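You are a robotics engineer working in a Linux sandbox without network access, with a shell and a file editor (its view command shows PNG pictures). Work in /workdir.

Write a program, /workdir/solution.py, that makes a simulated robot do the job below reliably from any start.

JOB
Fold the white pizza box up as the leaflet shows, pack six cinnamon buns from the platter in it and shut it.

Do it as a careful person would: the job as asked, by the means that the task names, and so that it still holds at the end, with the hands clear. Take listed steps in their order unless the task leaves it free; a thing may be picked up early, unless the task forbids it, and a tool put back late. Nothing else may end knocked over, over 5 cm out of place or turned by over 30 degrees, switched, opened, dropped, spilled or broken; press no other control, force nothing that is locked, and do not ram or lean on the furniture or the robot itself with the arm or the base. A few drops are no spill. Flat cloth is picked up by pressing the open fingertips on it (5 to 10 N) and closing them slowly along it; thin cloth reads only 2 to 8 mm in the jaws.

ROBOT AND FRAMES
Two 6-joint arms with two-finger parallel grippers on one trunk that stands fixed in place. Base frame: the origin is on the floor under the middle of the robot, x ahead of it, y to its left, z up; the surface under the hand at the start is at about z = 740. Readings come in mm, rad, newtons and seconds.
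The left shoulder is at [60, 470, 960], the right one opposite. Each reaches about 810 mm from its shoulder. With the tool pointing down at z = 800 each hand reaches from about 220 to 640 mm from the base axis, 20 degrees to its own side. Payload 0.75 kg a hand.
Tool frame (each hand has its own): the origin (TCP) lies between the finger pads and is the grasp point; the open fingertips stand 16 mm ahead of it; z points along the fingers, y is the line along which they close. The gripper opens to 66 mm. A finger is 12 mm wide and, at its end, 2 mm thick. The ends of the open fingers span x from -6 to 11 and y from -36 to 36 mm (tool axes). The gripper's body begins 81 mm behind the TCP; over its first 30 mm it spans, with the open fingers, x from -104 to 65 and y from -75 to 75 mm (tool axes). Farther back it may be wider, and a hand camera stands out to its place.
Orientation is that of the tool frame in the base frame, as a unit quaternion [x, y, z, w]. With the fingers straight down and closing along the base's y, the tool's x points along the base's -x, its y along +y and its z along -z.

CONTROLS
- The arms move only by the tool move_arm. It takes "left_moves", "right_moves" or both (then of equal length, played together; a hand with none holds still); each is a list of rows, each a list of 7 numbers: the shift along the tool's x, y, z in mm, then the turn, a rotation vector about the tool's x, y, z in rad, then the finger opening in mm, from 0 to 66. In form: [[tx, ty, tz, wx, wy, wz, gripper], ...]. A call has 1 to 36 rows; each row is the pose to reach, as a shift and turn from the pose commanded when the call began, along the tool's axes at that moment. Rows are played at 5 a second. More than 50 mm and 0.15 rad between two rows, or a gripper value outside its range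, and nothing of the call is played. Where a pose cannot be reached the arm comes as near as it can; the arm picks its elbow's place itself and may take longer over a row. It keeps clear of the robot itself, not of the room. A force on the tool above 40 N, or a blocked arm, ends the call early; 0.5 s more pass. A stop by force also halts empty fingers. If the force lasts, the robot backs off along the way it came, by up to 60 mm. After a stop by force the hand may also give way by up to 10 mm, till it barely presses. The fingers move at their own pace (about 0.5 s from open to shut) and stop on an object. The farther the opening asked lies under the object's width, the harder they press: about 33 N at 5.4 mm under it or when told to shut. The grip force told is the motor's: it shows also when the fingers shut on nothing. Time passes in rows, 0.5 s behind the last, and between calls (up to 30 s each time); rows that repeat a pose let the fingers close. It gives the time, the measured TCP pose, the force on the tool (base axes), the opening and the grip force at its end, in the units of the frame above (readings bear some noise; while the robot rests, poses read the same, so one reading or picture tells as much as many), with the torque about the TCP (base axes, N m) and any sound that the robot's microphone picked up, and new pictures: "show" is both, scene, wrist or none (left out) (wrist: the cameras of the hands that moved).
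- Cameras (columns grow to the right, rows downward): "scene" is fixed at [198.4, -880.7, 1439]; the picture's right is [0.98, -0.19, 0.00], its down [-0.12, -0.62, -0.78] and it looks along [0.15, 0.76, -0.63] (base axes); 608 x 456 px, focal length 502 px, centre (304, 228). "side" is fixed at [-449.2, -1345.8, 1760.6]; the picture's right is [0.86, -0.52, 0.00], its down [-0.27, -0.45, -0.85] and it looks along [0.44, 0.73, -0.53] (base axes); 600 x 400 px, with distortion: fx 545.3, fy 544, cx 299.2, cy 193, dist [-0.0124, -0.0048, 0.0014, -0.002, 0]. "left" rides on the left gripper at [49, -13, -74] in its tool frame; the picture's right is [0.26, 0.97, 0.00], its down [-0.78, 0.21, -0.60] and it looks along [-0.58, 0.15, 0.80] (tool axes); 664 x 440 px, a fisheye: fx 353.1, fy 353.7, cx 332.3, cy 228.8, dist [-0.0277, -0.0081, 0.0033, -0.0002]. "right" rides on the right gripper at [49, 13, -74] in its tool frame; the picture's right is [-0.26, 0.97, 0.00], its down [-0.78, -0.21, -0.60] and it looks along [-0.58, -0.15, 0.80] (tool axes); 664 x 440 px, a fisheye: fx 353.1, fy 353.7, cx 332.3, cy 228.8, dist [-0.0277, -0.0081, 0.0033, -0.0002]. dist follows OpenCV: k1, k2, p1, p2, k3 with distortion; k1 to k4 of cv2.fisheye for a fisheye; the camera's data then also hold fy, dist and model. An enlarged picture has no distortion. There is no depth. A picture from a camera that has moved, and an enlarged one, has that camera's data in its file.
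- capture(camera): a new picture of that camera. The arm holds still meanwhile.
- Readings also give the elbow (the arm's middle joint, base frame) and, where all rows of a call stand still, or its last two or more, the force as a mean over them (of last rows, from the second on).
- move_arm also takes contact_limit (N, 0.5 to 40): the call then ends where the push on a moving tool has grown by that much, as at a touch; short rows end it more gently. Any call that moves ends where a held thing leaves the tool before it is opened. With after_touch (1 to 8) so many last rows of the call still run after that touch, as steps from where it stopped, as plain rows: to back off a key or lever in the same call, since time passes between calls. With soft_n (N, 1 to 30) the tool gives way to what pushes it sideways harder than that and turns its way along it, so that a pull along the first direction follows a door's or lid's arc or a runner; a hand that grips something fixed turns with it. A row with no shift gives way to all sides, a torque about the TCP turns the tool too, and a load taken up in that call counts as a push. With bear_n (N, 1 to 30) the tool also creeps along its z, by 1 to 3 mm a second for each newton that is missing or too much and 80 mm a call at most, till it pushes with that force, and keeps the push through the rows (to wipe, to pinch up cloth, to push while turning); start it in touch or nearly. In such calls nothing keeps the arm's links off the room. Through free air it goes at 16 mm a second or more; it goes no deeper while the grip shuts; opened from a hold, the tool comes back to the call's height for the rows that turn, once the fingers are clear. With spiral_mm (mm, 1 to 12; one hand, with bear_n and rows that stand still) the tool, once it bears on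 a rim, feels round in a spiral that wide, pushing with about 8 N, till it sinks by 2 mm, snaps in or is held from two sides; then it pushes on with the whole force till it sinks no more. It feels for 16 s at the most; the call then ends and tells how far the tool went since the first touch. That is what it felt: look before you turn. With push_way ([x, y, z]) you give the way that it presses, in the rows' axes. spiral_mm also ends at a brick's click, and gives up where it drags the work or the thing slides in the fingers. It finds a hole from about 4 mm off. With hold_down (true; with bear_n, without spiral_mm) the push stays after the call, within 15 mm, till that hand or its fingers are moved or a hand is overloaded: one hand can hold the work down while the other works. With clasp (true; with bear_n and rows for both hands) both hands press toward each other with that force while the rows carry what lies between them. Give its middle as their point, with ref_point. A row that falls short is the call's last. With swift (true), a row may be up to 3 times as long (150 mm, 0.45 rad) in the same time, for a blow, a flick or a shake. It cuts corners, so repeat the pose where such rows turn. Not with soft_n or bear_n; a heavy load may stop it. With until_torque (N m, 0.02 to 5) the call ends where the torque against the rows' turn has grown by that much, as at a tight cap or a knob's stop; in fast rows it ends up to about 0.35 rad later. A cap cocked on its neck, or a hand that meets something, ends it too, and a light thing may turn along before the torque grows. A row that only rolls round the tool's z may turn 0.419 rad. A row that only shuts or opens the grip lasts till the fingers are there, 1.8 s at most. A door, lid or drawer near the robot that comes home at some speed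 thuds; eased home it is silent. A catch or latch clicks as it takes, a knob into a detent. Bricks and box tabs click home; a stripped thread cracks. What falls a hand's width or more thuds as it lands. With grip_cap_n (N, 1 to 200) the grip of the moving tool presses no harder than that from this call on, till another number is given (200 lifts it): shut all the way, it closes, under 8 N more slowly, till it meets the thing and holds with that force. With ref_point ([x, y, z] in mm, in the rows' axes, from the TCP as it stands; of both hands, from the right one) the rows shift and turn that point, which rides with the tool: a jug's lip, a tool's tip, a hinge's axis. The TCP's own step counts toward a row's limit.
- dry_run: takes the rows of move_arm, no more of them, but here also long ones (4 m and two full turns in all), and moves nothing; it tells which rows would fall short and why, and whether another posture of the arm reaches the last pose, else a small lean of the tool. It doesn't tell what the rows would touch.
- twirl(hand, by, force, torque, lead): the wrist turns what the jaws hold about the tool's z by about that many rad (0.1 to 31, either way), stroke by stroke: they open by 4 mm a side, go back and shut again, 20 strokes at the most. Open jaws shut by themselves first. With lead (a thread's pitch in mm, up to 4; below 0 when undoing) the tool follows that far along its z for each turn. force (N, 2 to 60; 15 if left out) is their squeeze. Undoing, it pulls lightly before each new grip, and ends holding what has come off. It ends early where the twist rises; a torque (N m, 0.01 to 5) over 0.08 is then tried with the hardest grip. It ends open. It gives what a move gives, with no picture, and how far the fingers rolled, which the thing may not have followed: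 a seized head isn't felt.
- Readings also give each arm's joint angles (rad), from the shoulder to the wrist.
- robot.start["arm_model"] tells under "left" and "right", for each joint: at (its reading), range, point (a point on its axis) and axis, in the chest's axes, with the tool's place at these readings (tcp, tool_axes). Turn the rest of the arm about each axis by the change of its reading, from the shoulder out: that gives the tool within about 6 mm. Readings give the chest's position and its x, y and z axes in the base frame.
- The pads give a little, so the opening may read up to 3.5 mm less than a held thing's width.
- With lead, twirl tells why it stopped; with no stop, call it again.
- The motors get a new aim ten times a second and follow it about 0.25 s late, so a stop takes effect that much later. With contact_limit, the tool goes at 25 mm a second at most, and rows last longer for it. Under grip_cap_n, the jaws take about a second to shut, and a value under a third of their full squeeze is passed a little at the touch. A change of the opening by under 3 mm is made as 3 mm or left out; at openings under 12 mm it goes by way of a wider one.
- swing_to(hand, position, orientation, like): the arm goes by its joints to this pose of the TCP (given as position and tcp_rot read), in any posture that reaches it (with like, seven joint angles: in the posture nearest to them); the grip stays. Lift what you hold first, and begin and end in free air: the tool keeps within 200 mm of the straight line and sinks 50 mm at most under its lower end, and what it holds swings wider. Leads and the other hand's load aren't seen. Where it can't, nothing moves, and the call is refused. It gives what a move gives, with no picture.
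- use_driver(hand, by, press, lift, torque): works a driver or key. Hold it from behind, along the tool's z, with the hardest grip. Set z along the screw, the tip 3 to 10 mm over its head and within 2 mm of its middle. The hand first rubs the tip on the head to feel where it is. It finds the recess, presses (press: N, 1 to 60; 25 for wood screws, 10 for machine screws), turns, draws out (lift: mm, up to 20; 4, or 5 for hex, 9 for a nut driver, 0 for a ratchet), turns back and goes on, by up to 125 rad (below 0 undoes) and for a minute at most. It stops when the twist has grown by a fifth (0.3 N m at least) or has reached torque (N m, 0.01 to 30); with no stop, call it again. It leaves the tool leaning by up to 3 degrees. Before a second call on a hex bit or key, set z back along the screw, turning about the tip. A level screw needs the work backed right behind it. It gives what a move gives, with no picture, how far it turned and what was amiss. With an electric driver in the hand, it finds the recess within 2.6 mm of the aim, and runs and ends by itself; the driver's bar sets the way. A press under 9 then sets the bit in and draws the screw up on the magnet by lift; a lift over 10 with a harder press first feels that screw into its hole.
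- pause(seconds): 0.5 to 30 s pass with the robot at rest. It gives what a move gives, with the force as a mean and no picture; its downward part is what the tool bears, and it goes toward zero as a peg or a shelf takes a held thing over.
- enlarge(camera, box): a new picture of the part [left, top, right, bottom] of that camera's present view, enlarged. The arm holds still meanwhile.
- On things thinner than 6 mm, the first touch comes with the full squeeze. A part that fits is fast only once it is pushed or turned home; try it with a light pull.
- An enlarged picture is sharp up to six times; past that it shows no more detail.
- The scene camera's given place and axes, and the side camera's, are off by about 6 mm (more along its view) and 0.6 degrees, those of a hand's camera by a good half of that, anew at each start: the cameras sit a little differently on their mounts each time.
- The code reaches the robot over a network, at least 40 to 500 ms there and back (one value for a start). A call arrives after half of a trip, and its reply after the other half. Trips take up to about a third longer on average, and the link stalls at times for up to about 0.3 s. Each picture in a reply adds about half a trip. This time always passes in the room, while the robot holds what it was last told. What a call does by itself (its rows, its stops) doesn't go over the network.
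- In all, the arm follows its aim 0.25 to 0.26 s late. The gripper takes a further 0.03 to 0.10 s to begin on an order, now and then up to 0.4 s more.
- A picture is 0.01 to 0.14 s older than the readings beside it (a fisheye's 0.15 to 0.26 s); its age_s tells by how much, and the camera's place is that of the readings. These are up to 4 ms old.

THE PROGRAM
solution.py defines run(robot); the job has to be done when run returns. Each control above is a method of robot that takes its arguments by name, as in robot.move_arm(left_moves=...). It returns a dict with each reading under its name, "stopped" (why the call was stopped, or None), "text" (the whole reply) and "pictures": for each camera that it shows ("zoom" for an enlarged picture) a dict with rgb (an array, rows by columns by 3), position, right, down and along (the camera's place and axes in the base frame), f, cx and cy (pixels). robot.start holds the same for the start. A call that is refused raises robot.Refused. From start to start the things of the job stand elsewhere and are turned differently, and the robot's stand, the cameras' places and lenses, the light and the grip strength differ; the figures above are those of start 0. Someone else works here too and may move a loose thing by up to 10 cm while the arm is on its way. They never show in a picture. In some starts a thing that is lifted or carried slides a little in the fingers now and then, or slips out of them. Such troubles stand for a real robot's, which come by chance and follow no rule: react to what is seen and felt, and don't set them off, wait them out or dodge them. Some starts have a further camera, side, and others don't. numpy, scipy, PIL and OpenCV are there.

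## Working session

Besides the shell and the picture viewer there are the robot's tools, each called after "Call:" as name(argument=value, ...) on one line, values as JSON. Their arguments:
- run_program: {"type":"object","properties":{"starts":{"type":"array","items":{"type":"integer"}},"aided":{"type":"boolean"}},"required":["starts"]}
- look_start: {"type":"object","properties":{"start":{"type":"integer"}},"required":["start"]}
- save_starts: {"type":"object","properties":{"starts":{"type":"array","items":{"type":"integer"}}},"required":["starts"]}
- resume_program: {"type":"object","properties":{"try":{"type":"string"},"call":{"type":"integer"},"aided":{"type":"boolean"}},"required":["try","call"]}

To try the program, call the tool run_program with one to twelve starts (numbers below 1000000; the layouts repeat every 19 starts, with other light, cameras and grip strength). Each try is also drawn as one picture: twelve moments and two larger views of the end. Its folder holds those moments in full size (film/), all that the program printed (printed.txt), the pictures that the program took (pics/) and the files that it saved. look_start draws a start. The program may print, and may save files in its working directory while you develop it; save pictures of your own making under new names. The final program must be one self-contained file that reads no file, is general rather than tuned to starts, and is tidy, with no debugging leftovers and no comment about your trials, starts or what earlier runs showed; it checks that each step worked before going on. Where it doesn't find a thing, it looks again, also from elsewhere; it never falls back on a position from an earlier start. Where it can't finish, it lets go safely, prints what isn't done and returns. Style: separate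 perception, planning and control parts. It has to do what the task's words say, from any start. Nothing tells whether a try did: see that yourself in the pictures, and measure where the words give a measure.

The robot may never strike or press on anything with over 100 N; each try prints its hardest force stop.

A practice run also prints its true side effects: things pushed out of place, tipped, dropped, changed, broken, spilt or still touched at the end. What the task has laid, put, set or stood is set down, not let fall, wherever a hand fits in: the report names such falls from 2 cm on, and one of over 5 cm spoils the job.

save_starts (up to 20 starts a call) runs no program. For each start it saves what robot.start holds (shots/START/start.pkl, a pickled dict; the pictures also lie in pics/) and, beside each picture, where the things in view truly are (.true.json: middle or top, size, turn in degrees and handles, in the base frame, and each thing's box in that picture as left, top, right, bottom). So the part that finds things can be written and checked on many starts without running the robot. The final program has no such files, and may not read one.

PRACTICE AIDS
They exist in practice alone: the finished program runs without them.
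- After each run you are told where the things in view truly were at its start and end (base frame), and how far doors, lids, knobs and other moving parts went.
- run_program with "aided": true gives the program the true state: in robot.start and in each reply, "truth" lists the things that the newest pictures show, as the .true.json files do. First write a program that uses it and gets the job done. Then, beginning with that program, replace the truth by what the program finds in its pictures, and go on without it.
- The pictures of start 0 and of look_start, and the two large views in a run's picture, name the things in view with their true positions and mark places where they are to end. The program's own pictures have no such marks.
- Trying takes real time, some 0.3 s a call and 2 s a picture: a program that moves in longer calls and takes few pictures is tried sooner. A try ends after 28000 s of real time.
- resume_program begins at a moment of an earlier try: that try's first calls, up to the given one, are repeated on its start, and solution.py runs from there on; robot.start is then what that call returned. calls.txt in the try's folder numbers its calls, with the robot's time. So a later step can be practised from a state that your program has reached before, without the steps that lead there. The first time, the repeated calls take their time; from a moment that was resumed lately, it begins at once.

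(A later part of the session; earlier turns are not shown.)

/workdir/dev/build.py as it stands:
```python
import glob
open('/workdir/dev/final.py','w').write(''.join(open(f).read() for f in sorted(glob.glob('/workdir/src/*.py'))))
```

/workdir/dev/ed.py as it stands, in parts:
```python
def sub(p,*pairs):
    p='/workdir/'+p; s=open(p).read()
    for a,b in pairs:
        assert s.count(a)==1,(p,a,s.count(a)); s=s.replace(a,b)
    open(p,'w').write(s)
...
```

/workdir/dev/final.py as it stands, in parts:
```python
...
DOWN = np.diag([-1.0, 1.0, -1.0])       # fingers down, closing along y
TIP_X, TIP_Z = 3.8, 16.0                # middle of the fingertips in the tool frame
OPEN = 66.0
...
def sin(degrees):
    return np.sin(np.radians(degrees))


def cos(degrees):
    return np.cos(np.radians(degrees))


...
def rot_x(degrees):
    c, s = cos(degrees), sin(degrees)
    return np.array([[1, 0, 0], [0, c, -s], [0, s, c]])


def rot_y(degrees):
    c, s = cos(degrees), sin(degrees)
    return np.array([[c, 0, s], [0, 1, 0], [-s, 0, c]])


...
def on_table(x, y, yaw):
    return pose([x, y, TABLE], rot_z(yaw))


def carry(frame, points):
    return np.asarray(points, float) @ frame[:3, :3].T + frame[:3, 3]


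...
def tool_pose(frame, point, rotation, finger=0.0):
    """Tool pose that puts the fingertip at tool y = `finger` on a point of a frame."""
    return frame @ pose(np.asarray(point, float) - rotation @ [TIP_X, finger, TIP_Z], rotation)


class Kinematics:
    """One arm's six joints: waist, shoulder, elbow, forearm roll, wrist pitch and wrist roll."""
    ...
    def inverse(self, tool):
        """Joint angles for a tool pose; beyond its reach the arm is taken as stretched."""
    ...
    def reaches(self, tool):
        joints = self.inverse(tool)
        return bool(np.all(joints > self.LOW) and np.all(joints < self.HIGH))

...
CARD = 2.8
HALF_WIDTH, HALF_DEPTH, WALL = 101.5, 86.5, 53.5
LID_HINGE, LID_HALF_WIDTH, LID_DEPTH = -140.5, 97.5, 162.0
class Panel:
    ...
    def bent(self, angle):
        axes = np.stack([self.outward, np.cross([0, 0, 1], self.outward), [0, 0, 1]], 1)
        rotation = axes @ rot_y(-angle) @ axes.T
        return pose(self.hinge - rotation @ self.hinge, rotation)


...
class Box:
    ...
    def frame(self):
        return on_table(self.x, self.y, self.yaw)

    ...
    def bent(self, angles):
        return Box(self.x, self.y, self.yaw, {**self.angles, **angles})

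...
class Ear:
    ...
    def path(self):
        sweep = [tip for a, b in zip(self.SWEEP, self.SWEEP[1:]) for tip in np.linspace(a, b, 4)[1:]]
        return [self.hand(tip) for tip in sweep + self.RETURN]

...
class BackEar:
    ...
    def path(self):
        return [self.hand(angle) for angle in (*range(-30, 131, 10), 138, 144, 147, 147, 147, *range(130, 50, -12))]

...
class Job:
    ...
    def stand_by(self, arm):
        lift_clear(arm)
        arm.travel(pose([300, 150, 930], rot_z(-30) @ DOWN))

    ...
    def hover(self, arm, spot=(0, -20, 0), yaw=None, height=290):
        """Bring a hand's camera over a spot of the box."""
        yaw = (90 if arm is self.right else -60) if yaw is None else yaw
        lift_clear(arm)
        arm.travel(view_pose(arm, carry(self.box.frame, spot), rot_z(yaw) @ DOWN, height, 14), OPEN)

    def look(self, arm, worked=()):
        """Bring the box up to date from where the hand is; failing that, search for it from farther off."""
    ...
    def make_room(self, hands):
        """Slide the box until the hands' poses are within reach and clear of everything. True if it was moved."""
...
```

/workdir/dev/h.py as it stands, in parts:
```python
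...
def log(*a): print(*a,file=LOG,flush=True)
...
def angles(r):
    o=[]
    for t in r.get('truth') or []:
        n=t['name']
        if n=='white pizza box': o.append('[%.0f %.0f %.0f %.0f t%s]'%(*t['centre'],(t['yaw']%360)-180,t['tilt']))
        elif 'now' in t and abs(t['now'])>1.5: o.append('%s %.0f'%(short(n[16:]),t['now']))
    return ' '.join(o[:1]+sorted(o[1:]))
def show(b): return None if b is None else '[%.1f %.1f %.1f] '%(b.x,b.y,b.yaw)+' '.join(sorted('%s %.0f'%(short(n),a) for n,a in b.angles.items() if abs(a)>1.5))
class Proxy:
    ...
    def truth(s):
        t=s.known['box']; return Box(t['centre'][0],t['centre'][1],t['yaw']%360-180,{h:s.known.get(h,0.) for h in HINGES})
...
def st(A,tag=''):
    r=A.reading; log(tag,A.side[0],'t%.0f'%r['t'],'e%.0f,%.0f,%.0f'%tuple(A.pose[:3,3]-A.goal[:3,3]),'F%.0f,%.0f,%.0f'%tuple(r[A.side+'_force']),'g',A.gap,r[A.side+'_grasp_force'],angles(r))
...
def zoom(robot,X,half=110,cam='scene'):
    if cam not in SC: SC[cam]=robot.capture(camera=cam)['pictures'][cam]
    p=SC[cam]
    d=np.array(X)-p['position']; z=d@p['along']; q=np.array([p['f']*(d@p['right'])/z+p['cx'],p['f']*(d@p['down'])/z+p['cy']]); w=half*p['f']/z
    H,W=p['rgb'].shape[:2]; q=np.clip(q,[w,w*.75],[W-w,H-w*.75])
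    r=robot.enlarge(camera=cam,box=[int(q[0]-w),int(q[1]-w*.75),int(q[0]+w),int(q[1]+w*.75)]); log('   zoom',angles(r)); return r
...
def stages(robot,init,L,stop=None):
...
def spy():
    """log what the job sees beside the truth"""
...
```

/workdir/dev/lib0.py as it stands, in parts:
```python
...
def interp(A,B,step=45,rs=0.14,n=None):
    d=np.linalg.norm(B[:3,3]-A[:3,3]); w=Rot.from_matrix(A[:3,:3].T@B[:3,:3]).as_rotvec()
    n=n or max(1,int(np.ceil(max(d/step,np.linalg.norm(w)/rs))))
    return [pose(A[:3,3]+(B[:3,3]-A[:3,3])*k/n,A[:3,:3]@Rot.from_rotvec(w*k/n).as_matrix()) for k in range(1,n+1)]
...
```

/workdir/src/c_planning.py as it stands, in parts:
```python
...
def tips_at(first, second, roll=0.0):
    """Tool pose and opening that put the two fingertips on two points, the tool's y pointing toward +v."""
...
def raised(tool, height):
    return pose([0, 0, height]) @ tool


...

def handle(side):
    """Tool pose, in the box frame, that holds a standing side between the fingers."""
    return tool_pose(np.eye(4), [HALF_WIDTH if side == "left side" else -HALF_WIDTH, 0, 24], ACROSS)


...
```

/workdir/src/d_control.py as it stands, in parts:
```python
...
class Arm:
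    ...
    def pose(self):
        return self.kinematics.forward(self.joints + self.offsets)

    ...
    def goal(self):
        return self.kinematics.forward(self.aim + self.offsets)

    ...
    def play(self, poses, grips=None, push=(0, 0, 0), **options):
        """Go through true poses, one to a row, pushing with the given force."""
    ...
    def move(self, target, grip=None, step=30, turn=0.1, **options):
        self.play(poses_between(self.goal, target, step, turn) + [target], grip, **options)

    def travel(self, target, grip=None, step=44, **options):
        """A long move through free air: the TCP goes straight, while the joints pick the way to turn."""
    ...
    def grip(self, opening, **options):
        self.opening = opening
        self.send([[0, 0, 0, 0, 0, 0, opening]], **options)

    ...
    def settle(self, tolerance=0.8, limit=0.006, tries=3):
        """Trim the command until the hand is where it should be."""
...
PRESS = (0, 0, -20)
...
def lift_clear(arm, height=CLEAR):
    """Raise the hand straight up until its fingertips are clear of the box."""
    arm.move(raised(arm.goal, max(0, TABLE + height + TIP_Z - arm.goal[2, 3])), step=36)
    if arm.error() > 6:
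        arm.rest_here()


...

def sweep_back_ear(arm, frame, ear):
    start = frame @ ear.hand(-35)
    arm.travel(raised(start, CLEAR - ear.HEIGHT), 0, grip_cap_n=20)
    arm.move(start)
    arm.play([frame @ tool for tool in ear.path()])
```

```bash
cd /workdir && ls runs | tail -5 && ls runs/061_start12 runs/061_start12/pics | head -60 && cat runs/062_start12/log.txt | cut -c1-220 | tail -50
```

```text
058_start12
059_start12
060_start12
061_start12
062_start12
runs/061_start12:
calls.txt
film
film.png
log.txt
look627.pkl
look630.pkl
look643.pkl
look646.pkl
look659.pkl
look662.pkl
look677.pkl
look692.pkl
look705.pkl
look715.pkl
look725.pkl
look727.pkl
look740.pkl
look755.pkl
look769.pkl
look779.pkl
look788.pkl
look790.pkl
look802.pkl
look817.pkl
look831.pkl
look841.pkl
look854.pkl
look864.pkl
look874.pkl
pics
printed.txt
solution.py

runs/061_start12/pics:
700_right.json
700_right.png
703_right.json
703_right.png
716_right.json
716_right.png
719_right.json
719_right.png
733_right.json
733_right.png
736_right.json
736_right.png
751_right.json
751_right.png
767_right.json
767_right.png
780_right.json
780_right.png
790_right.json
790_right.png
801_right.json
801_right.png
803_right.json
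803_right.png
816_right.json
== backwall
slide left side [ 384. -132.] -4
look 886 r t1614 [386 -131 -3] d3,-2,-1 z0.0 a0.0,0.0 wt 88/84 iw 90/95
look 889 r t1620 [386 -131 -3] d4,-3,-0 z-0.6 a-0.0,-0.0 
hold l t1627 e2,-3,3 F-6,10,22 g 0.0 0.1 [386 -131 741 -3 t0] fw 90 iw 95 lbe 86 ls 89 rbe 85 rfe 90 rs 89 wt 84
grip r t1634 e2,-0,-2 F0,2,2 g 2.2 11.4 [386 -131 741 -3 t0] fw 90 iw 95 lf 89 ls 89 rfe 90 rs 89 wt 84
lift r t1636 e1,-8,-3 F-2,-5,-6 g 2.6 11.6 [386 -132 741 -3 t0] fw 90 iw 95 l 18 lf 66 ls 89 rfe 90 rs 89 wt 84
lift r t1638 e1,-4,-2 F-9,-7,-3 g 2.4 11.7 [386 -132 741 -3 t0] fw 90 iw 95 l 53 lf 29 ls 89 rfe 90 rs 89 wt 84
lift r t1640 e0,-4,-2 F-9,-11,-4 g 2.4 11.5 [386 -132 741 -3 t0] fw 90 iw 95 l 64 ls 89 rfe 90 rs 89 wt 84
   zoom [386 -132 741 -3 t0] fw 90 iw 95 l 64 ls 89 rfe 90 rs 89 wt 84
open r t1644 e-0,-5,-1 F-4,-5,-1 g 30.4 0.4 [386 -132 741 -3 t0] fw 90 iw 95 l 60 lf 42 ls 89 rfe 90 rs 89 wt 84
off r t1645 e1,-1,0 F-1,-1,-6 g 66.0 0.0 [386 -132 741 -3 t0] fw 90 iw 95 lbe 86 ls 89 rbe 86 rfe 90 rs 89 wt 84
   zoom [386 -132 741 -3 t0] fw 90 iw 95 lfe 90 ls 89 rbe 86 rfe 90 rs 89 wt 84
CKPT backwall call 905 t1650 real 63 [386 -132 741 -3 t0] fw 90 iw 95 lfe 90 ls 89 rbe 86 rfe 90 rs 89 wt 84
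== shut
under r t1656 e2,-1,0 F1,-1,5 g 66.0 0.0 [386 -132 741 -3 t0] fw 90 iw 95 l 22 lf 43 lfe 90 rfe 90 rs 89 wt 84
up r t1659 e-1,-0,-0 F-8,-7,-2 g 66.0 0.0 [386 -132 741 -3 t0] fw 90 iw 95 lfe 90 ls 89 rbe 86 rfe 90 rs 89 wt 84
30 r t1661 e0,-1,-2 F-9,-10,-2 g 66.0 0.0 [386 -132 741 -3 t0] fw 90 iw 95 lfe 90 ls 89 rbe 86 rfe 90 rs 89 wt 84
   zoom [386 -132 741 -3 t0] fw 90 iw 95 lfe 90 ls 89 rbe 86 rfe 90 rs 89 wt 84
L off l t1668 e-2,2,0 F7,-8,-0 g 0.6 0.0 [374 -11 741 -12 t0] bw 13 l 24 lbe 86 lf 43 llw 88 rbe 85 rfe 90 wt 84
45 r t1670 e-1,-1,-1 F-9,-11,-0 g 66.0 0.1 [374 -11 741 -12 t0] bw 13 l 24 lbe 86 llw 88 ls 89 rbe 85 rfe 90 wt 84
60 r t1671 e0,-1,-2 F-10,-12,1 g 66.0 0.1 [374 -11 741 -12 t0] bw 13 l 24 lbe 86 llw 88 ls 89 rbe 85 rfe 90 wt 84
   zoom [374 -11 741 -12 t0] bw 13 l 24 lbe 86 llw 88 ls 89 rbe 85 rfe 90 wt 84
pre r t1673 e-1,-0,-1 F-10,-12,1 g 66.0 0.1 [374 -11 741 -12 t0] bw 13 iw 95 l 24 lbe 86 llw 88 ls 89 rbe 85 wt 84
tuck r t1674 e1,-1,-1 F7,9,-2 g 39.4 0.2 [374 -11 741 -12 t0] bw 13 l 24 lbe 86 llw 88 ls 89 rbe 85 rfe 90 wt 84
t70 r t1675 e-1,0,-2 F-9,-13,-0 g 39.4 0.0 [374 -11 741 -12 t0] bw 13 iw 95 l 24 lbe 86 llw 88 ls 89 rbe 85 wt 84
t74 r t1676 e-1,-0,-2 F-11,-14,-0 g 39.4 0.1 [374 -11 741 -12 t0] bw 13 iw 95 l 24 lbe 86 llw 88 ls 89 rbe 85 wt 84
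t78 r t1678 e-1,-1,-2 F-10,-14,1 g 39.4 0.0 [374 -11 741 -12 t0] bw 13 iw 95 l 24 lbe 86 llw 88 ls 89 rbe 85 wt 84
t81 r t1679 e-0,-1,-1 F-11,-16,1 g 39.4 0.1 [374 -11 741 -12 t0] bw 13 iw 95 l 24 lbe 86 llw 88 ls 89 rbe 85 wt 84
   zoom [374 -11 741 -12 t0] bw 13 iw 95 l 24 lbe 86 llw 88 ls 89 rbe 85 wt 84
open r t1681 e1,-1,-1 F11,14,-3 g 66.0 0.1 [374 -11 741 -12 t0] bw 13 fw 90 iw 95 lbe 86 lfe 90 ls 89 rbe 85 wt 84
  . 927 r t1683 F2,2,4 g 66.0 0.0   [374 -11 741 -12 t0] bw 13 fw 90 iw 95 lbe 86 lfe 90 ls 89 rbe 85 wt 84
  . 928 r t1684 F2,3,4 g 66.0 0.2   [374 -11 741 -12 t0] bw 13 fw 90 iw 95 lbe 86 ls 89 rbe 85 rs 89 wt 84
down r t1684 e-3,-3,-9 F2,3,4 g 66.0 0.2 [374 -11 741 -12 t0] bw 13 fw 90 iw 95 lbe 86 ls 89 rbe 85 rs 89 wt 84
   zoom [374 -11 741 -12 t0] bw 13 fw 90 iw 95 lbe 86 ls 89 rbe 85 rs 89 wt 84
  . 930 r t1687 F-0,-1,-6 g 66.0 0.1   [374 -11 741 -12 t0] bw 13 l 24 lbe 86 llw 88 ls 89 rbe 85 rfe 90 wt 84
   zoom [374 -11 741 -12 t0] bw 13 l 24 lbe 86 llw 88 ls 89 rbe 85 rfe 90 wt 84
CKPT shut call 933 t1692 real 40 [374 -11 741 -12 t0] bw 13 iw 95 lbe 86 llw 88 ls 89 rbe 85 rfe 90 wt 84
```

View /workdir/start0/pics/000_scene.png

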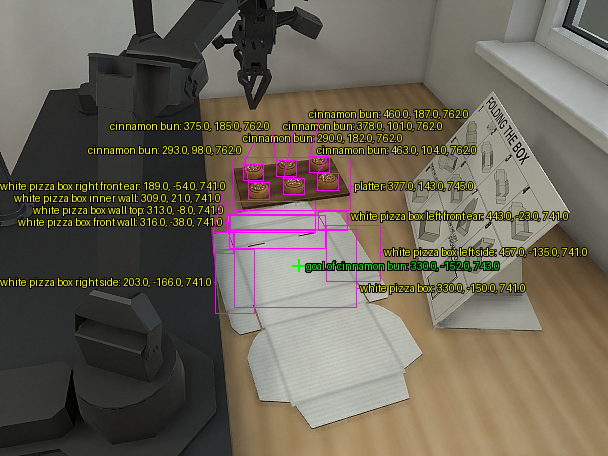

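```bash
cd /workdir && ls runs/062_start12/pics | grep png; cat dev/mont.py; python3 dev/mont.py zoom 3; tail -5 runs/061_start12/log.txt | cut -c1-250; grep CKPT runs/061_start12/log.txt | cut -c1-250
```

```text
1006_zoom.png
1010_zoom.png
1013_zoom.png
967_right.png
970_right.png
980_scene.png
981_zoom.png
985_zoom.png
992_zoom.png
999_zoom.png
import sys,glob
from PIL import Image
run=sorted(glob.glob('/workdir/runs/*'))[-1] if len(sys.argv)<5 else glob.glob('/workdir/runs/%s*'%sys.argv[4])[0]
pat=sys.argv[1]; cols=int(sys.argv[2]); sel=sys.argv[3] if len(sys.argv)>3 else ':'
fs=sorted(f for p in pat.split(',') for f in glob.glob(run+'/pics/*%s*.png'%p) if '/000_' not in f)
fs=eval('fs[%s]'%sel) if ':' in sel else [fs[int(i)] for i in sel.split(',')]
if not fs: sys.exit()
W=min(608,1500//cols);H=W*3//4
M=Image.new('RGB',(W*cols,H*((len(fs)+cols-1)//cols)))
for i,f in enumerate(fs):
    im=Image.open(f); im.thumbnail((W,H),Image.LANCZOS); M.paste(im,((i%cols)*W,(i//cols)*H))
M.save('/tmp/m.png'); print([f.split('/')[-1][:-4] for f in fs])
['1006_zoom', '1010_zoom', '1013_zoom', '981_zoom', '985_zoom', '992_zoom', '999_zoom']
   down e3.3,0.1,0.3 F17 h3.1,0.5
   top tilt 42 g 10 rlw 165
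look 874 r t1596 [433 -172 9] d3,-2,-0 z-0.4 a-0.0,0.0 rlw 90/90
   zoom [433 -172 742 9 t0] lbe 86 lf 92 llw 88 rbe 85 rlw 90 rs 89
CKPT flaps call 877 t1599 real 440 [433 -172 742 9 t0] lbe 86 lf 92 llw 88 rbe 85 rlw 90 rs 89
CKPT bears2 call 660 t1195 real 79 [380 -118 742 2 t0] fw 90 iw 95 lbe 87 ls 89 rbe 86 rs 89 wt 84
CKPT flaps call 877 t1599 real 440 [433 -172 742 9 t0] lbe 86 lf 92 llw 88 rbe 85 rlw 90 rs 89
```

View /tmp/m.png

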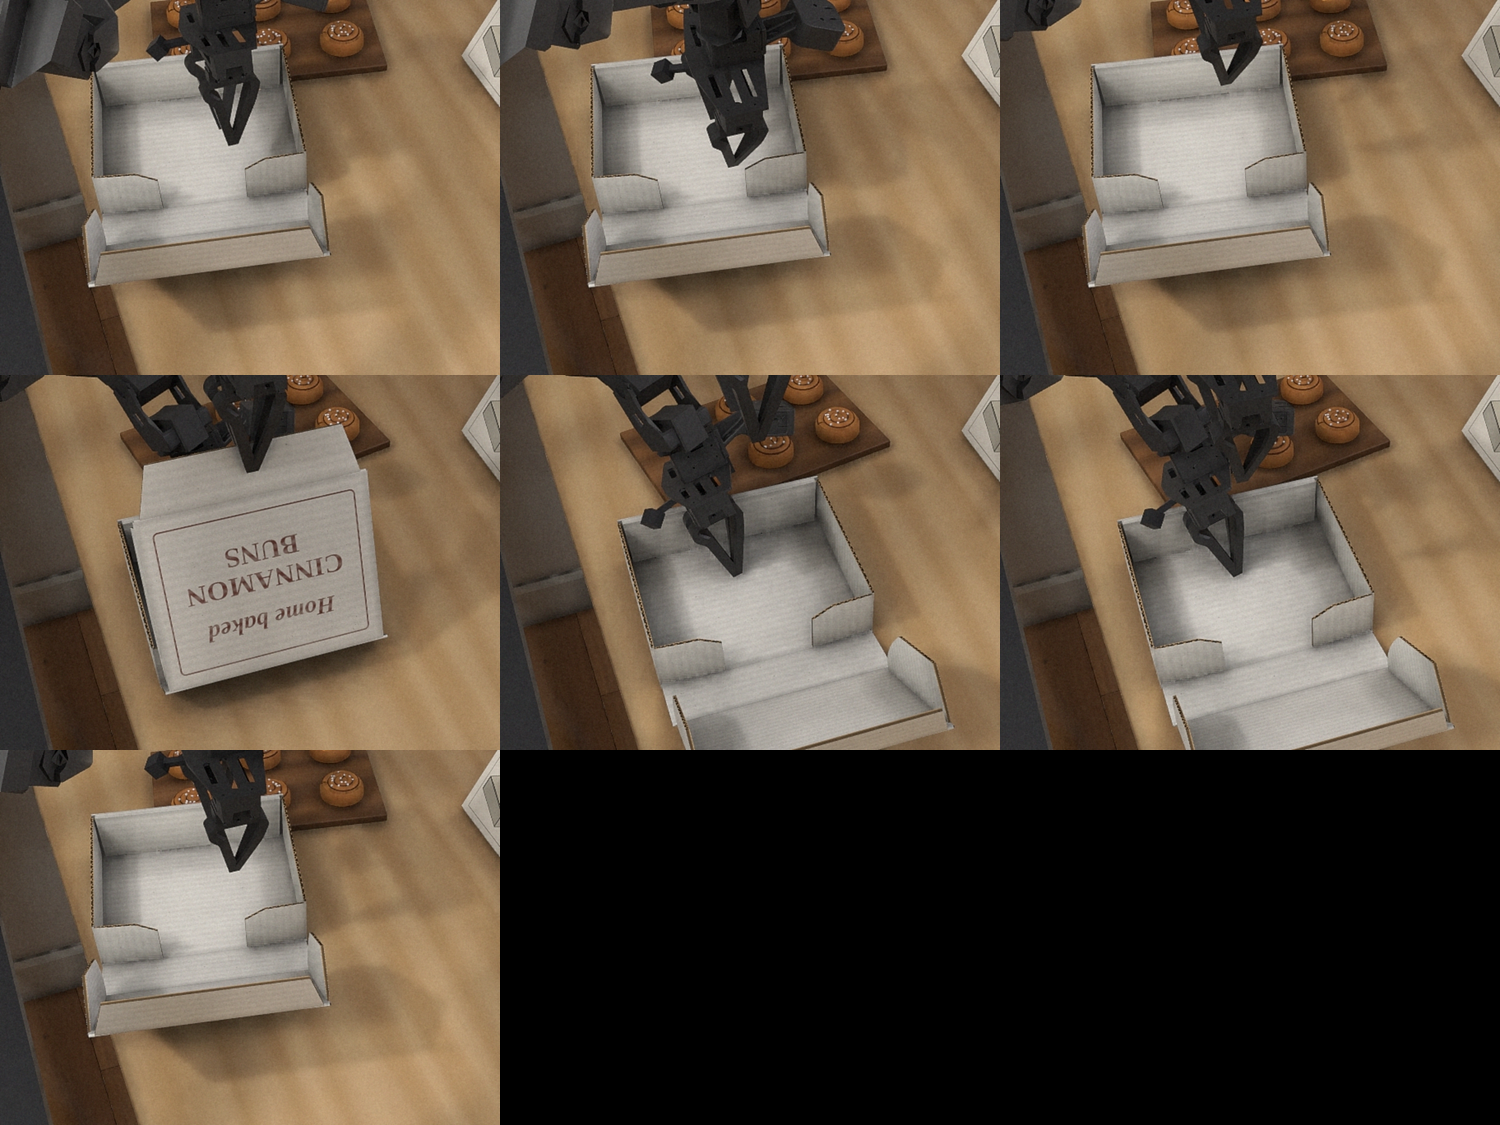

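```bash
cd /workdir
cat > /tmp/k.py <<'E'
import sys; sys.path.insert(0,'/workdir/dev')
from final import *
np.set_printoptions(suppress=True,precision=2,linewidth=170)
BW=np.array([-HALF_DEPTH,CARD/2])
def lidpt(bw,lid,along,off):
    t=bw+lid
    return BW+54*np.array([-cos(bw),sin(bw)])+along*np.array([-cos(t),sin(t)])+off*np.array([sin(t),cos(t)])
K=Kinematics('right')
for bx,by in ((330,-100),(390,-130),(390,-200),(330,-200)):
  F=on_table(bx,by,0)
  for side in (0,-20,-30):
    out=[]
    for th in (0,30,65):
        lean=.6*th; p=lidpt(th,0,163.5,0)+22*np.array([sin(lean),cos(lean)])
        T=F@tool_pose(np.eye(4),[0,*p],rot_x(-lean)@rot_y(side)@DOWN); q=K.inverse(T); out.append('%s%.2f/%.2f'%('' if K.reaches(T) else '!',q[2],q[4]))
    for th,lean in ((15,-50),(50,-28),(90,3)):
        p=lidpt(th,0,163,-1.4)+24*np.array([-sin(lean),-cos(lean)])
        T=F@tool_pose(np.eye(4),[0,*p],rot_x(-lean)@rot_y(side)@DOWN,-33); q=K.inverse(T); out.append('%s%.2f/%.2f'%('' if K.reaches(T) else '!',q[2],q[4]))
    T=F@tool_pose(np.eye(4),[0,40,57],rot_y(side)@DOWN,-33); q=K.inverse(T); out.append('%s%.2f/%.2f'%('' if K.reaches(T) else '!',q[2],q[4]))
    print(bx,by,side,*out)
E
python3 /tmp/k.py
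```

```text
330 -100 0 2.37/0.53 2.14/1.12 1.58/1.77 2.38/1.01 2.25/0.91 1.59/1.32 1.25/1.14
330 -100 -20 2.63/0.11 2.38/0.86 1.81/1.56 2.65/0.89 2.49/0.46 1.81/1.07 1.47/0.91
330 -100 -30 2.74/0.33 2.50/0.78 1.94/1.47 2.76/0.95 2.60/0.20 1.91/1.00 1.54/0.86
390 -130 0 2.16/0.63 1.98/1.12 1.48/1.75 2.13/1.10 2.05/1.00 1.49/1.35 1.18/1.17
390 -130 -20 2.44/0.12 2.26/0.79 1.77/1.48 2.41/0.91 2.33/0.56 1.76/1.03 1.46/0.87
390 -130 -30 2.56/0.21 2.39/0.66 1.91/1.36 2.54/0.91 2.46/0.32 1.88/0.91 1.56/0.79
390 -200 0 2.16/0.63 2.06/1.05 1.70/1.62 2.04/1.21 2.07/1.09 1.69/1.28 1.50/1.02
390 -200 -20 2.44/0.12 2.35/0.67 1.97/1.35 2.31/1.01 2.35/0.71 1.96/0.94 1.75/0.71
390 -200 -30 2.57/0.20 2.49/0.50 2.11/1.24 2.44/0.98 2.49/0.51 2.08/0.81 1.85/0.64
330 -200 0 2.39/0.52 2.28/1.01 1.90/1.62 2.25/1.16 2.29/1.07 1.89/1.23 1.70/0.93
330 -200 -20 2.66/0.06 2.54/0.69 2.13/1.41 2.50/1.01 2.54/0.72 2.11/0.96 1.90/0.69
330 -200 -30 !2.77/0.33 2.67/0.55 2.25/1.32 2.62/1.00 2.67/0.53 2.22/0.87 1.97/0.66
```

```bash
cd /workdir && cat dev/ed.py && python3 - <<'E'
import sys; sys.path.insert(0,'dev')
from ed import *
sub('src/c_planning.py',('''def handle(side):''','''class Lid:
    """The right hand's ways of raising the back wall and shutting the lid, while the left one holds the front wall.

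    Points are (v, height) in the box frame. A hand with a positive lean lies toward the front.
    """

    HOLD, HOLD_GAP = tips_at([0, 81.5, 57], [0, 88, 47.7])

    @staticmethod
    def point(wall, lid, along, inside=0.0):
        """The point so far along the lid from its crease, and so far to its inner side."""
        slope = wall + lid
        return np.array([-HALF_DEPTH + (LID_HINGE + HALF_DEPTH) * cos(wall) - along * cos(slope) + inside * sin(slope),
                         CARD / 2 - (LID_HINGE + HALF_DEPTH) * sin(wall) + along * sin(slope) + inside * cos(slope)])

    @staticmethod
    def hand(point, lean, beyond=0.0, finger=0.0):
        """The fingertips reach `beyond` the point."""
        return tool_pose(np.eye(4), [0, *point], rot_x(-lean) @ DOWN, finger) @ pose([0, 0, beyond])

    @classmethod
    def by_flap(cls, wall):
        return cls.hand(cls.point(wall, 0, LID_DEPTH + 1.5), 0.6 * wall, -22)

    @classmethod
    def from_behind(cls, slope):
        """The open hand's rear finger bears the lid's edge, and beyond the upright presses on its face."""
        wall, lid = min(slope, 90), max(slope - 90, 0)
        if lid > 0:
            return cls.hand(cls.point(wall, lid, 138 - lid / 8, -CARD / 2), 0, 0, -OPEN / 2)
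        return cls.hand(cls.point(wall, 0, LID_DEPTH, -CARD / 2), np.interp(wall, (20, 90), (-50, 0)), 24, -OPEN / 2)

    @classmethod
    def tucking(cls, lid, flap):
        """Tool pose and opening with one fingertip on the lid and the other on its flap."""
        front = cls.point(90, lid, LID_DEPTH + 30 * cos(flap) + CARD / 2, 30 * sin(flap))
        return tips_at([0, *cls.point(90, lid, 130, -CARD / 2)], [0, *front])


def handle(side):'''))
sub('src/d_control.py',('''def sweep_back_ear(''','''def hold_front_wall(arm, frame):
    """Set the fingertips round the front wall's outer top edge and press it down, and stay so."""
    arm.travel(frame @ pose([0, 14, 50]) @ Lid.HOLD, Lid.HOLD_GAP, grip_cap_n=25)
    arm.move(frame @ pose([0, 10, 4]) @ Lid.HOLD)
    arm.settle(1.5)
    arm.move(frame @ pose([0, -2, 4]) @ Lid.HOLD, step=4)
    arm.play([frame @ Lid.HOLD] * 3, push=PRESS)


def sweep_back_ear('''))
E
python3 dev/build.py
cat > dev/y.py <<'E'
from h import *
def vh(J,A):
    F=np.linalg.inv(J.robot.truth().frame)@A.pose; return ' '.join('(%.0f,%.0f)'%tuple(carry(F,[TIP_X,k*A.gap/2,TIP_Z])[1:]) for k in (-1,1))
def side(J): zoom(J.robot,carry(J.box.frame,[0,-30,70]),230)
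def flaps(J): pass
def lift(J):
    R,L=J.right,J.left; J.robot.verbose=False
    J.make_room([(L,Lid.HOLD),(R,Lid.by_flap(0)),(R,Lid.by_flap(65)),(R,Lid.from_behind(15))]); J.hover(R,(0,-120,0),0); J.look(R)
    hold_front_wall(L,J.frame); st(L,'hold '+vh(J,L))
    F=J.frame
    R.travel(raised(F@Lid.by_flap(0),80),44); R.move(F@Lid.by_flap(0)); R.grip(0,grip_cap_n=10); st(R,'grip')
    for a in (5,25,45):
        R.play([F@Lid.by_flap(a+k) for k in (0,5,10,15,20)]); st(R,'lift')
    side(J); R.play([F@Lid.by_flap(a) for a in range(60,24,-7)]); st(R,'back')
    R.grip(30); st(R,'open'); R.move(R.goal@pose([0,0,-40]),OPEN); st(R,'off'); side(J)
    J.box=J.box.bent({'lid':3.,'back wall':20.}); J.hover(R,(0,-150,0),0,380); J.look(R,['back wall']); log(show(J.box))
def sweep(J,top):
    R=J.right; F=J.frame; a0=J.box.angles['back wall']+.75*J.box.angles['lid']-7
    T=F@Lid.from_behind(a0)
    R.travel(raised(T@pose([0,0,-70]),70),OPEN); R.move(T@pose([0,0,-70])); R.move(T); st(R,'under')
    P=np.arange(a0,top+1,5)
    for k in range(0,len(P),6):
        R.play([F@Lid.from_behind(a) for a in P[k:k+6]]); st(R,'%.0f'%P[k:k+6][-1])
def wall(J):
    R=J.right; F=J.frame; sweep(J,125); side(J)
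    R.play([F@Lid.from_behind(a) for a in range(120,39,-8)]); st(R,'back'); R.move(R.goal@pose([0,0,-70])); lift_clear(R,260); side(J)
    J.box=J.box.bent({'lid':10.,'back wall':40.}); J.hover(R,(0,-150,0),0,400); J.look(R,['back wall']); log(show(J.box))
def shut(J):
    R,L=J.right,J.left; F=J.frame; sweep(J,135); side(J)
    L.move(F@pose([0,10,6])@Lid.HOLD); L.move(F@pose([0,90,50])@Lid.HOLD); st(L,'L off'); J.stand_by(L)
    R.play([F@Lid.from_behind(a) for a in (140,145,150,155,155)]); st(R,'155 '+vh(J,R))
    p,g=Lid.tucking(66,102); R.move(F@p@pose([0,(OPEN-g)/2,0]),OPEN); st(R,'pre '+vh(J,R))
    R.play([F@p@pose([0,(k-g)/2,0]) for k in np.linspace(OPEN,g,6)],[OPEN,*np.linspace(OPEN,g,5)]); R.play([F@p],g); st(R,'tuck '+vh(J,R)); side(J)
    for a in (70,74,78):
        p,g=Lid.tucking(a,102); R.play([F@p]*2,g); st(R,'t%d '%a+vh(J,R))
    side(J)
def down(J):
    R=J.right; F=J.frame; J.robot.verbose=True
    R.move(F@Lid.hand(Lid.point(90,79,130,-1.4),-6,0,-R.gap/2)); st(R,'upright')
    for a in (83,86,89):
        R.play([F@Lid.hand(Lid.point(90,a,130,-1.4),-6,0,-R.gap/2)]*2)
    R.play([R.goal]*3,push=(0,0,-8)); st(R,'down'); side(J)
    R.move(raised(R.goal,12),step=2); st(R,'ease')
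    lift_clear(R,150); J.robot.pause(seconds=3); side(J)
E
cat > solution.py <<'E'
import sys; sys.path.insert(0,'/workdir/dev')
from y import *
spy()
def run(robot): stages(robot,Job,[('flaps',flaps),('lift',lift),('wall',wall),('shut',shut),('down',down)])
E
```

```text
def sub(p,*pairs):
    p='/workdir/'+p; s=open(p).read()
    for a,b in pairs:
        assert s.count(a)==1,(p,a,s.count(a)); s=s.replace(a,b)
    open(p,'w').write(s)
def between(p,a,b,new):
    p='/workdir/'+p; s=open(p).read(); i=s.index(a); j=s.index(b,i) if b else len(s)
    open(p,'w').write(s[:i]+new+s[j:])
```

Call:
resume_program(try="061_start12", call=877, aided=true)

```text
start 12: the program ran to its end; ended at 1719 s after 75 calls; force stops 0; side effects: buns box right dust is still touched; picture: runs/063_start12/film.png
truly, at the start (base frame, mm): white pizza box middle [437.0, -230.0, 741.0], turned -178.0 degrees; cinnamon bun middle [392.0, 38.0, 762.0], turned 165.0 degrees; white pizza box inside top [437.0, -231.0, 743.0], turned -178.0 degrees; cinnamon bun middle [561.0, 63.0, 762.0], turned 73.0 degrees; cinnamon bun middle [477.0, 50.0, 762.0], turned -61.0 degrees; cinnamon bun middle [548.0, 146.0, 762.0], turned 6.0 degrees; cinnamon bun middle [380.0, 121.0, 762.0], turned 98.0 degrees; cinnamon bun middle [464.0, 133.0, 762.0], turned -128.0 degrees; white pizza box right front ear middle [305.0, -122.0, 741.0], turned to -0.0 degrees (shut 90.0, open 0.0); white pizza box right side middle [309.0, -234.0, 741.0], turned to 0.0 degrees (shut 90.0, open 0.0); white pizza box front wall middle [433.0, -116.0, 741.0], turned to -0.0 degrees (shut 90.0, open 0.0); white pizza box wall top middle [432.0, -86.0, 741.0], turned to -0.0 degrees (shut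 90.0, open 0.0); white pizza box inner wall middle [431.0, -57.0, 741.0], turned to -0.0 degrees (shut 90.0, open 0.0); white pizza box right back ear middle [314.0, -347.0, 741.0], turned to 0.0 degrees (shut 90.0, open 0.0); white pizza box back wall middle [441.0, -343.0, 741.0], turned to -0.0 degrees (shut 90.0, open 0.0); platter middle [470.0, 92.0, 745.0], turned -82.0 degrees
truly, at the end (base frame, mm): white pizza box middle [326.0, 96.0, 802.0], turned 167.0 degrees; cinnamon bun middle [395.0, 49.0, 762.0], turned 160.0 degrees; white pizza box inside top [326.0, 94.0, 802.0], turned 167.0 degrees; cinnamon bun middle [561.0, 63.0, 762.0], turned 73.0 degrees; cinnamon bun middle [476.0, 50.0, 762.0], turned -61.0 degrees; cinnamon bun middle [548.0, 146.0, 762.0], turned 6.0 degrees; cinnamon bun middle [380.0, 121.0, 762.0], turned 98.0 degrees; cinnamon bun middle [464.0, 133.0, 762.0], turned -128.0 degrees; white pizza box wall top middle [323.0, 132.0, 894.0], turned to 78.2 degrees (shut 90.0, open 0.0); white pizza box front wall middle [330.0, 150.0, 875.0], turned to 89.6 degrees (shut 90.0, open 0.0); white pizza box inner wall middle [329.0, 144.0, 872.0], turned to 100.9 degrees (shut 90.0, open 0.0); white pizza box left front ear middle [399.0, 132.0, 881.0], turned to 89.6 degrees (shut 90.0, open 0.0); white pizza box left lid wing middle [379.0, -123.0, 796.0], turned to 88.4 degrees (shut 90.0, open 0.0); white pizza box right side middle [222.0, 103.0, 811.0], turned to 89.4 degrees (shut 90.0, open 0.0); white pizza box left back ear middle [382.0, -3.0, 781.0], turned to 85.8 degrees (shut 90.0, open 0.0); white pizza box left side middle [419.0, 59.0, 835.0], turned to 89.4 degrees (shut 90.0, open 0.0)
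truly, parts that move: white pizza box right front ear turns from 90 (shut) to 0 (open) degrees: -0 at the start, -0 to 90.8 on the way, 89.6 at the end; white pizza box right side turns from 90 (shut) to 0 (open) degrees: 0 at the start, 0 to 89.4 on the way, 89.4 at the end; white pizza box front wall turns from 90 (shut) to 0 (open) degrees: -0 at the start, -0 to 90.5 on the way, 89.6 at the end; white pizza box wall top turns from 90 (shut) to 0 (open) degrees: -0 at the start, -0 to 92.1 on the way, 78.2 at the end; white pizza box inner wall turns from 90 (shut) to 0 (open) degrees: -0 at the start, -0 to 100.9 on the way, 100.9 at the end; white pizza box right back ear turns from 90 (shut) to 0 (open) degrees: 0 at the start, 0 to 85.1 on the way, 85.1 at the end; white pizza box back wall turns from 90 (shut) to 0 (open) degrees: -0 at the start, -0 to -0 on the way, -0 at the end; white pizza box right lid wing turns from 90 (shut) to 0 (open) degrees: 89.9 at the start, 89.9 to 89.9 on the way, 89.9 at the end
```

```bash
cd /workdir && dev/M 60 | cut -c1-200; python3 dev/mont.py zoom 4
```

```text
runs/063_start12
== lift
look 880 r t1604 [433 -172 9] d2,-4,-0 z-0.2 a-0.0,-0.0 
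hold (73,66) (78,58) l t1616 e3,-4,10 F7,-7,22 g 8.8 0.1 [433 -172 742 9 t0] lbe 86 
grip r t1623 e3,2,4 F2,3,5 g 2.2 11.2 [432 -172 742 9 t0] lf 89 llw 88 rlw 90 
lift r t1625 e2,3,5 F1,1,-8 g 2.2 11.4 [432 -172 744 9 t1] l 11 lf 77 llw 88 rfe 91 wt 90
lift r t1627 e1,1,5 F-8,-5,-2 g 2.2 11.6 [432 -172 745 9 t2] iw 89 l 12 lf 71 llw 88 rfe 91 wt 90
lift r t1629 e1,-2,5 F-7,-8,-2 g 2.2 11.5 [432 -172 745 9 t2] iw 89 l 11 lf 65 llw 88 wt 91
   zoom [432 -172 745 9 t2] iw 89 l 11 lf 65 llw 88 wt 91
back r t1632 e-0,2,5 F1,1,4 g 2.2 11.2 [432 -172 743 9 t1] iw 88 lf 80 llw 88 wt 92
open r t1633 e0,1,4 F-2,-0,2 g 30.4 0.1 [432 -172 743 9 t1] iw 88 lf 80 llw 88 wt 92
off r t1634 e1,1,6 F-0,-0,-6 g 66.0 0.1 [432 -172 743 9 t1] iw 88 lf 80 wt 92
   zoom [432 -172 743 9 t1] iw 88 lf 80 wt 92
look 902 r t1638 [431 -172 9] d3,-4,-1 z0.2 a0.0,-0.0 wt 88/92
[433.9 -176.0 8.2] bw 17 lbe 88 lf 79 llw 88 rbe 87 rlw 89 
CKPT lift call 903 t1641 real 56 [431 -172 742 9 t0] iw 88 wt 92
== wall
under r t1647 e-0,0,-1 F3,-1,4 g 66.0 0.1 [431 -171 742 9 t0] iw 88 lf 81 llw 88 wt 92
34 r t1649 e0,-1,-1 F11,-2,-4 g 66.0 0.0 [431 -171 742 9 t0] iw 88 l 3 lf 81 llw 88 wt 92
64 r t1651 e-1,-2,-1 F-1,-1,-7 g 66.0 0.0 [431 -171 742 9 t0] iw 88 l 10 lf 81 llw 88 wt 92
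94 r t1653 e0,-3,-2 F-11,-8,-3 g 66.0 0.1 [431 -171 742 9 t0] iw 88 l 10 lf 81 llw 88 wt 92
124 r t1654 e2,-3,-1 F-10,-10,0 g 66.0 0.1 [431 -171 742 9 t0] iw 88 l 32 lf 81 llw 88 wt 92
   zoom [431 -171 742 9 t0] iw 88 l 32 lf 81 llw 88 rlw 90 wt 92
back r t1658 e-0,-3,0 F2,-0,3 g 66.0 0.1 [431 -171 742 9 t0] iw 88 l 11 lf 81 llw 88 rlw 90 wt 92
   zoom [431 -171 742 9 t0] iw 88 lf 73 wt 92
look 918 r t1665 [431 -171 9] d2,-5,-1 z-0.2 a0.0,-0.0 wt 87/92
[433.2 -175.6 8.2] bw 37 l 12 lbe 87 lf 73 llw 89 rbe 86 rlw 89 
CKPT wall call 919 t1667 real 37 [431 -171 742 9 t0] iw 88 lf 73 wt 92
== shut
under r t1673 e-0,-1,-2 F2,-1,3 g 66.0 0.0 [431 -171 742 9 t0] iw 88 l 11 lf 97 llw 88 rlw 90 wt 92
63 r t1674 e-2,0,-1 F-1,-1,-7 g 66.0 0.1 [431 -171 742 9 t0] iw 88 l 13 lf 92 llw 88 rlw 90 wt 92
93 r t1676 e0,-2,-2 F-11,-7,-2 g 66.0 0.1 [431 -171 742 9 t0] iw 88 l 19 lf 92 llw 88 rlw 90 wt 92
123 r t1678 e1,-3,-0 F-9,-10,-1 g 66.0 0.1 [431 -171 742 9 t0] iw 88 l 31 lf 92 llw 88 rlw 90 wt 92
133 r t1680 e2,-3,-0 F-9,-10,-0 g 66.0 0.0 [431 -171 742 9 t0] iw 88 l 41 lf 92 llw 88 rlw 90 wt 92
   zoom [431 -171 742 9 t0] iw 88 l 42 lf 92 llw 88 rlw 90 wt 92
L off l t1684 e1,-2,7 F9,-8,-6 g 11.8 0.2 [412 -62 767 8 t16] l 27 lf 92 llw 88 rlw 90 
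155 (-214,110) (-152,110) r t1690 e1,-2,-1 F-9,-11,0 g 66.0 0.1 [326 96 803 -13 t38] iw 101 lbe 86 llw 88 wt 78
pre (-211,108) (-155,81) r t1692 e0,-0,-1 F-2,-4,2 g 66.0 0.0 [326 96 803 -13 t37] iw 101 l 12 lbe 86 llw 88 wt 78
tuck (-214,110) (-178,92) r t1695 e0,-2,0 F3,3,-4 g 42.0 0.1 [326 96 802 -13 t37] iw 101 l 12 lbe 86 llw 88 wt 78
   zoom [326 96 802 -13 t37] iw 101 l 12 lbe 86 llw 88 wt 78
t70 (-208,99) (-174,80) r t1697 e-1,0,-2 F-12,-16,1 g 42.0 0.1 [326 96 802 -13 t37] iw 101 l 12 lbe 86 llw 88 wt 78
t74 (-205,91) (-172,68) r t1698 e0,0,-2 F-12,-18,1 g 42.0 0.1 [326 96 802 -13 t37] iw 101 l 12 lbe 86 llw 88 wt 78
t78 (-204,82) (-172,57) r t1699 e-1,-0,-1 F-14,-19,1 g 42.0 0.0 [326 96 802 -13 t37] iw 101 l 12 lbe 86 llw 88 wt 78
   zoom [326 96 802 -13 t37] iw 101 l 12 lbe 86 llw 88 wt 78
CKPT shut call 941 t1701 real 52 [326 96 802 -13 t37] iw 101 l 12 lbe 86 llw 88 wt 78
== down
  . 942 r t1704 F12,11,-3 g 42.0 0.1   [326 96 802 -13 t37] iw 101 l 12 lbe 86 llw 88 wt 78
upright r t1704 e0,-1,-1 F12,11,-3 g 42.0 0.1 [326 96 802 -13 t37] iw 101 l 12 lbe 86 llw 88 wt 78
  . 943 r t1705 F1,0,4 g 42.0 0.2   [326 96 802 -13 t37] iw 101 l 12 lbe 86 llw 88 wt 78
  . 944 r t1706 F2,1,4 g 42.0 0.0   [326 96 802 -13 t37] iw 101 l 12 lbe 86 llw 88 wt 78
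  . 945 r t1707 F2,1,4 g 42.0 0.1   [326 96 802 -13 t37] iw 101 l 12 lbe 86 llw 88 wt 78
  . 946 r t1709 F0,-2,2 g 42.0 0.0   [326 96 802 -13 t37] iw 101 l 12 lbe 86 llw 88 wt 78
down r t1709 e-3,-3,-10 F0,-2,2 g 42.0 0.0 [326 96 802 -13 t37] iw 101 l 12 lbe 86 llw 88 wt 78
   zoom [326 96 802 -13 t37] iw 101 l 12 lbe 86 llw 88 wt 78
  . 948 r t1712 F-0,-1,-6 g 42.0 0.1   [326 96 802 -12 t37] iw 101 l 12 lbe 86 llw 88 wt 78
ease r t1712 e-1,-1,-1 F-0,-1,-6 g 42.0 0.1 [326 96 802 -12 t37] iw 101 l 12 lbe 86 llw 88 wt 78
  . 949 r t1713 F-0,-1,-6 g 42.0 0.1   [326 96 802 -12 t37] iw 101 lbe 86 llw 88 wt 78
   zoom [326 96 802 -13 t37] iw 101 lbe 86 llw 88 wt 78
CKPT down call 952 t1719 real 28 [326 96 802 -13 t37] iw 101 lbe 86 llw 88 wt 78
['1008_zoom', '1017_zoom', '1021_zoom', '1028_zoom', '1033_zoom', '976_zoom', '980_zoom', '992_zoom', '996_zoom']
```

View /tmp/m.png

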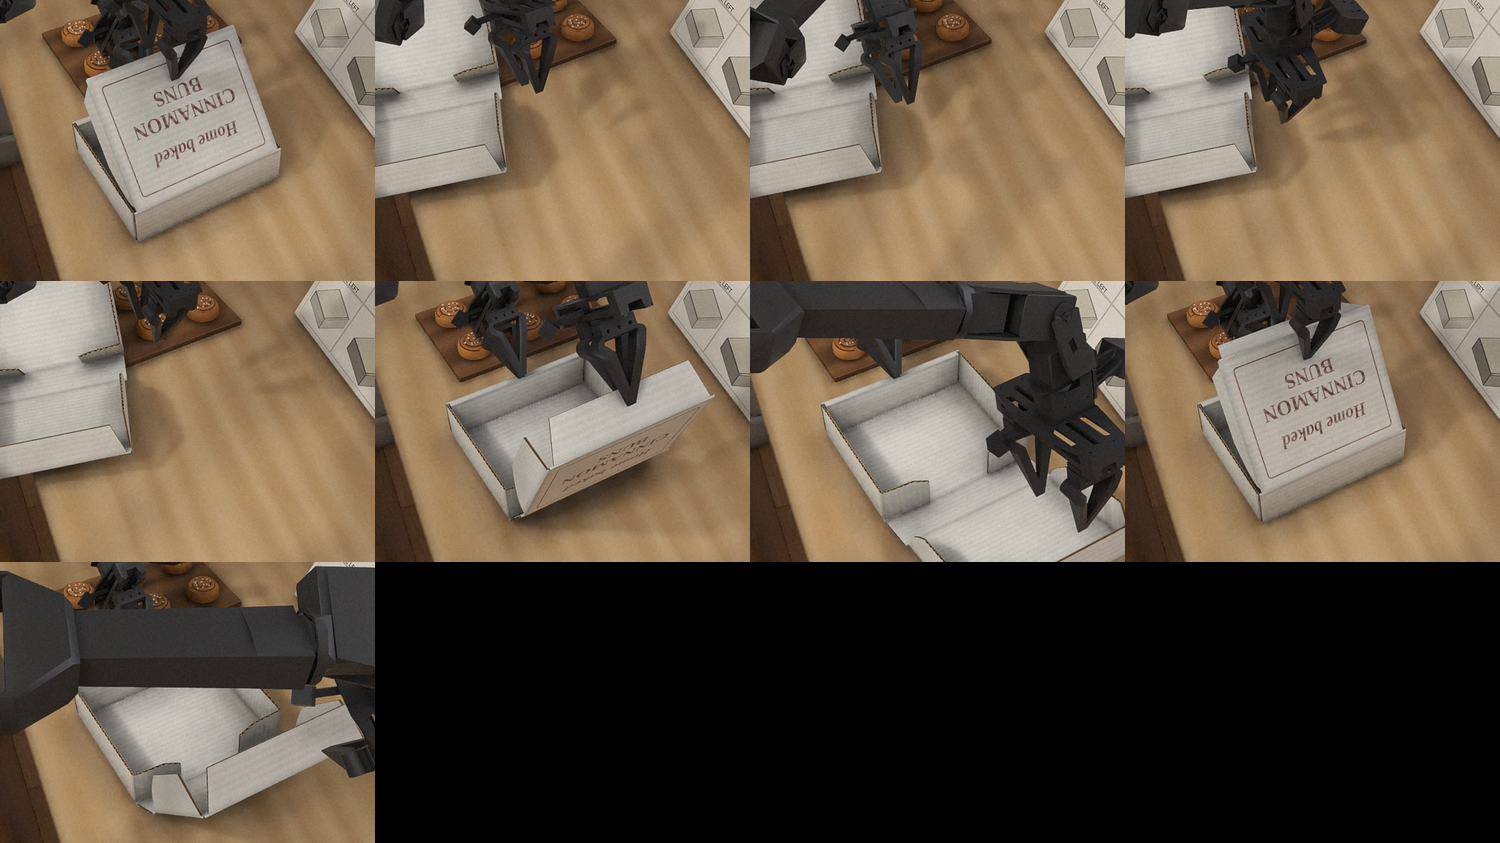

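```bash
cd /workdir && ls runs/063_start12/film; sed -n 1,400p runs/063_start12/calls.txt | tail -80 | cut -c1-150 | sed -n '5,14p;50,64p'; python3 - <<'E'
from PIL import Image
import glob
im=Image.open('/workdir/runs/063_start12/film.png'); print(im.size)
a=Image.open('/workdir/runs/063_start12/pics/976_zoom.png'); print(a.size)
w,h=a.size
c=a.crop((int(w*.2),0,int(w*.6),int(h*.4))).resize((640,480),Image.LANCZOS)
W,H=im.size
e=im.crop((0,H-int(W*.375),W,H)); e.thumbnail((1280,480))
M=Image.new('RGB',(1280,960)); M.paste(c,(0,0)); M.paste(e,(0,480)); M.save('/tmp/m.png')
E
```

```text
00_1597s.png
01_1597s.png
02_1629s.png
03_1629s.png
04_1629s.png
05_1629s.png
06_1717s.png
07_1717s.png
08_1717s.png
09_1717s.png
10_1719s.png
11_1719s.png
325 613.1 s move_arm
326 614.9 s move_arm
327 617.5 s move_arm
328 619.5 s move_arm
329 622.3 s move_arm
330 624.1 s move_arm
331 624.3 s capture
332 626.5 s move_arm
333 628.2 s move_arm
334 629.3 s move_arm
370 692.5 s move_arm
371 694.1 s move_arm
372 698.1 s move_arm
373 701.3 s move_arm
374 703.1 s move_arm
375 703.4 s capture
376 705.5 s pause
377 706.7 s move_arm
378 706.9 s capture
379 708.5 s move_arm
380 710.1 s move_arm
381 711.2 s move_arm
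382 712.5 s move_arm
383 713.8 s move_arm
384 715.4 s move_arm
(1280, 1000)
(608, 456)
```

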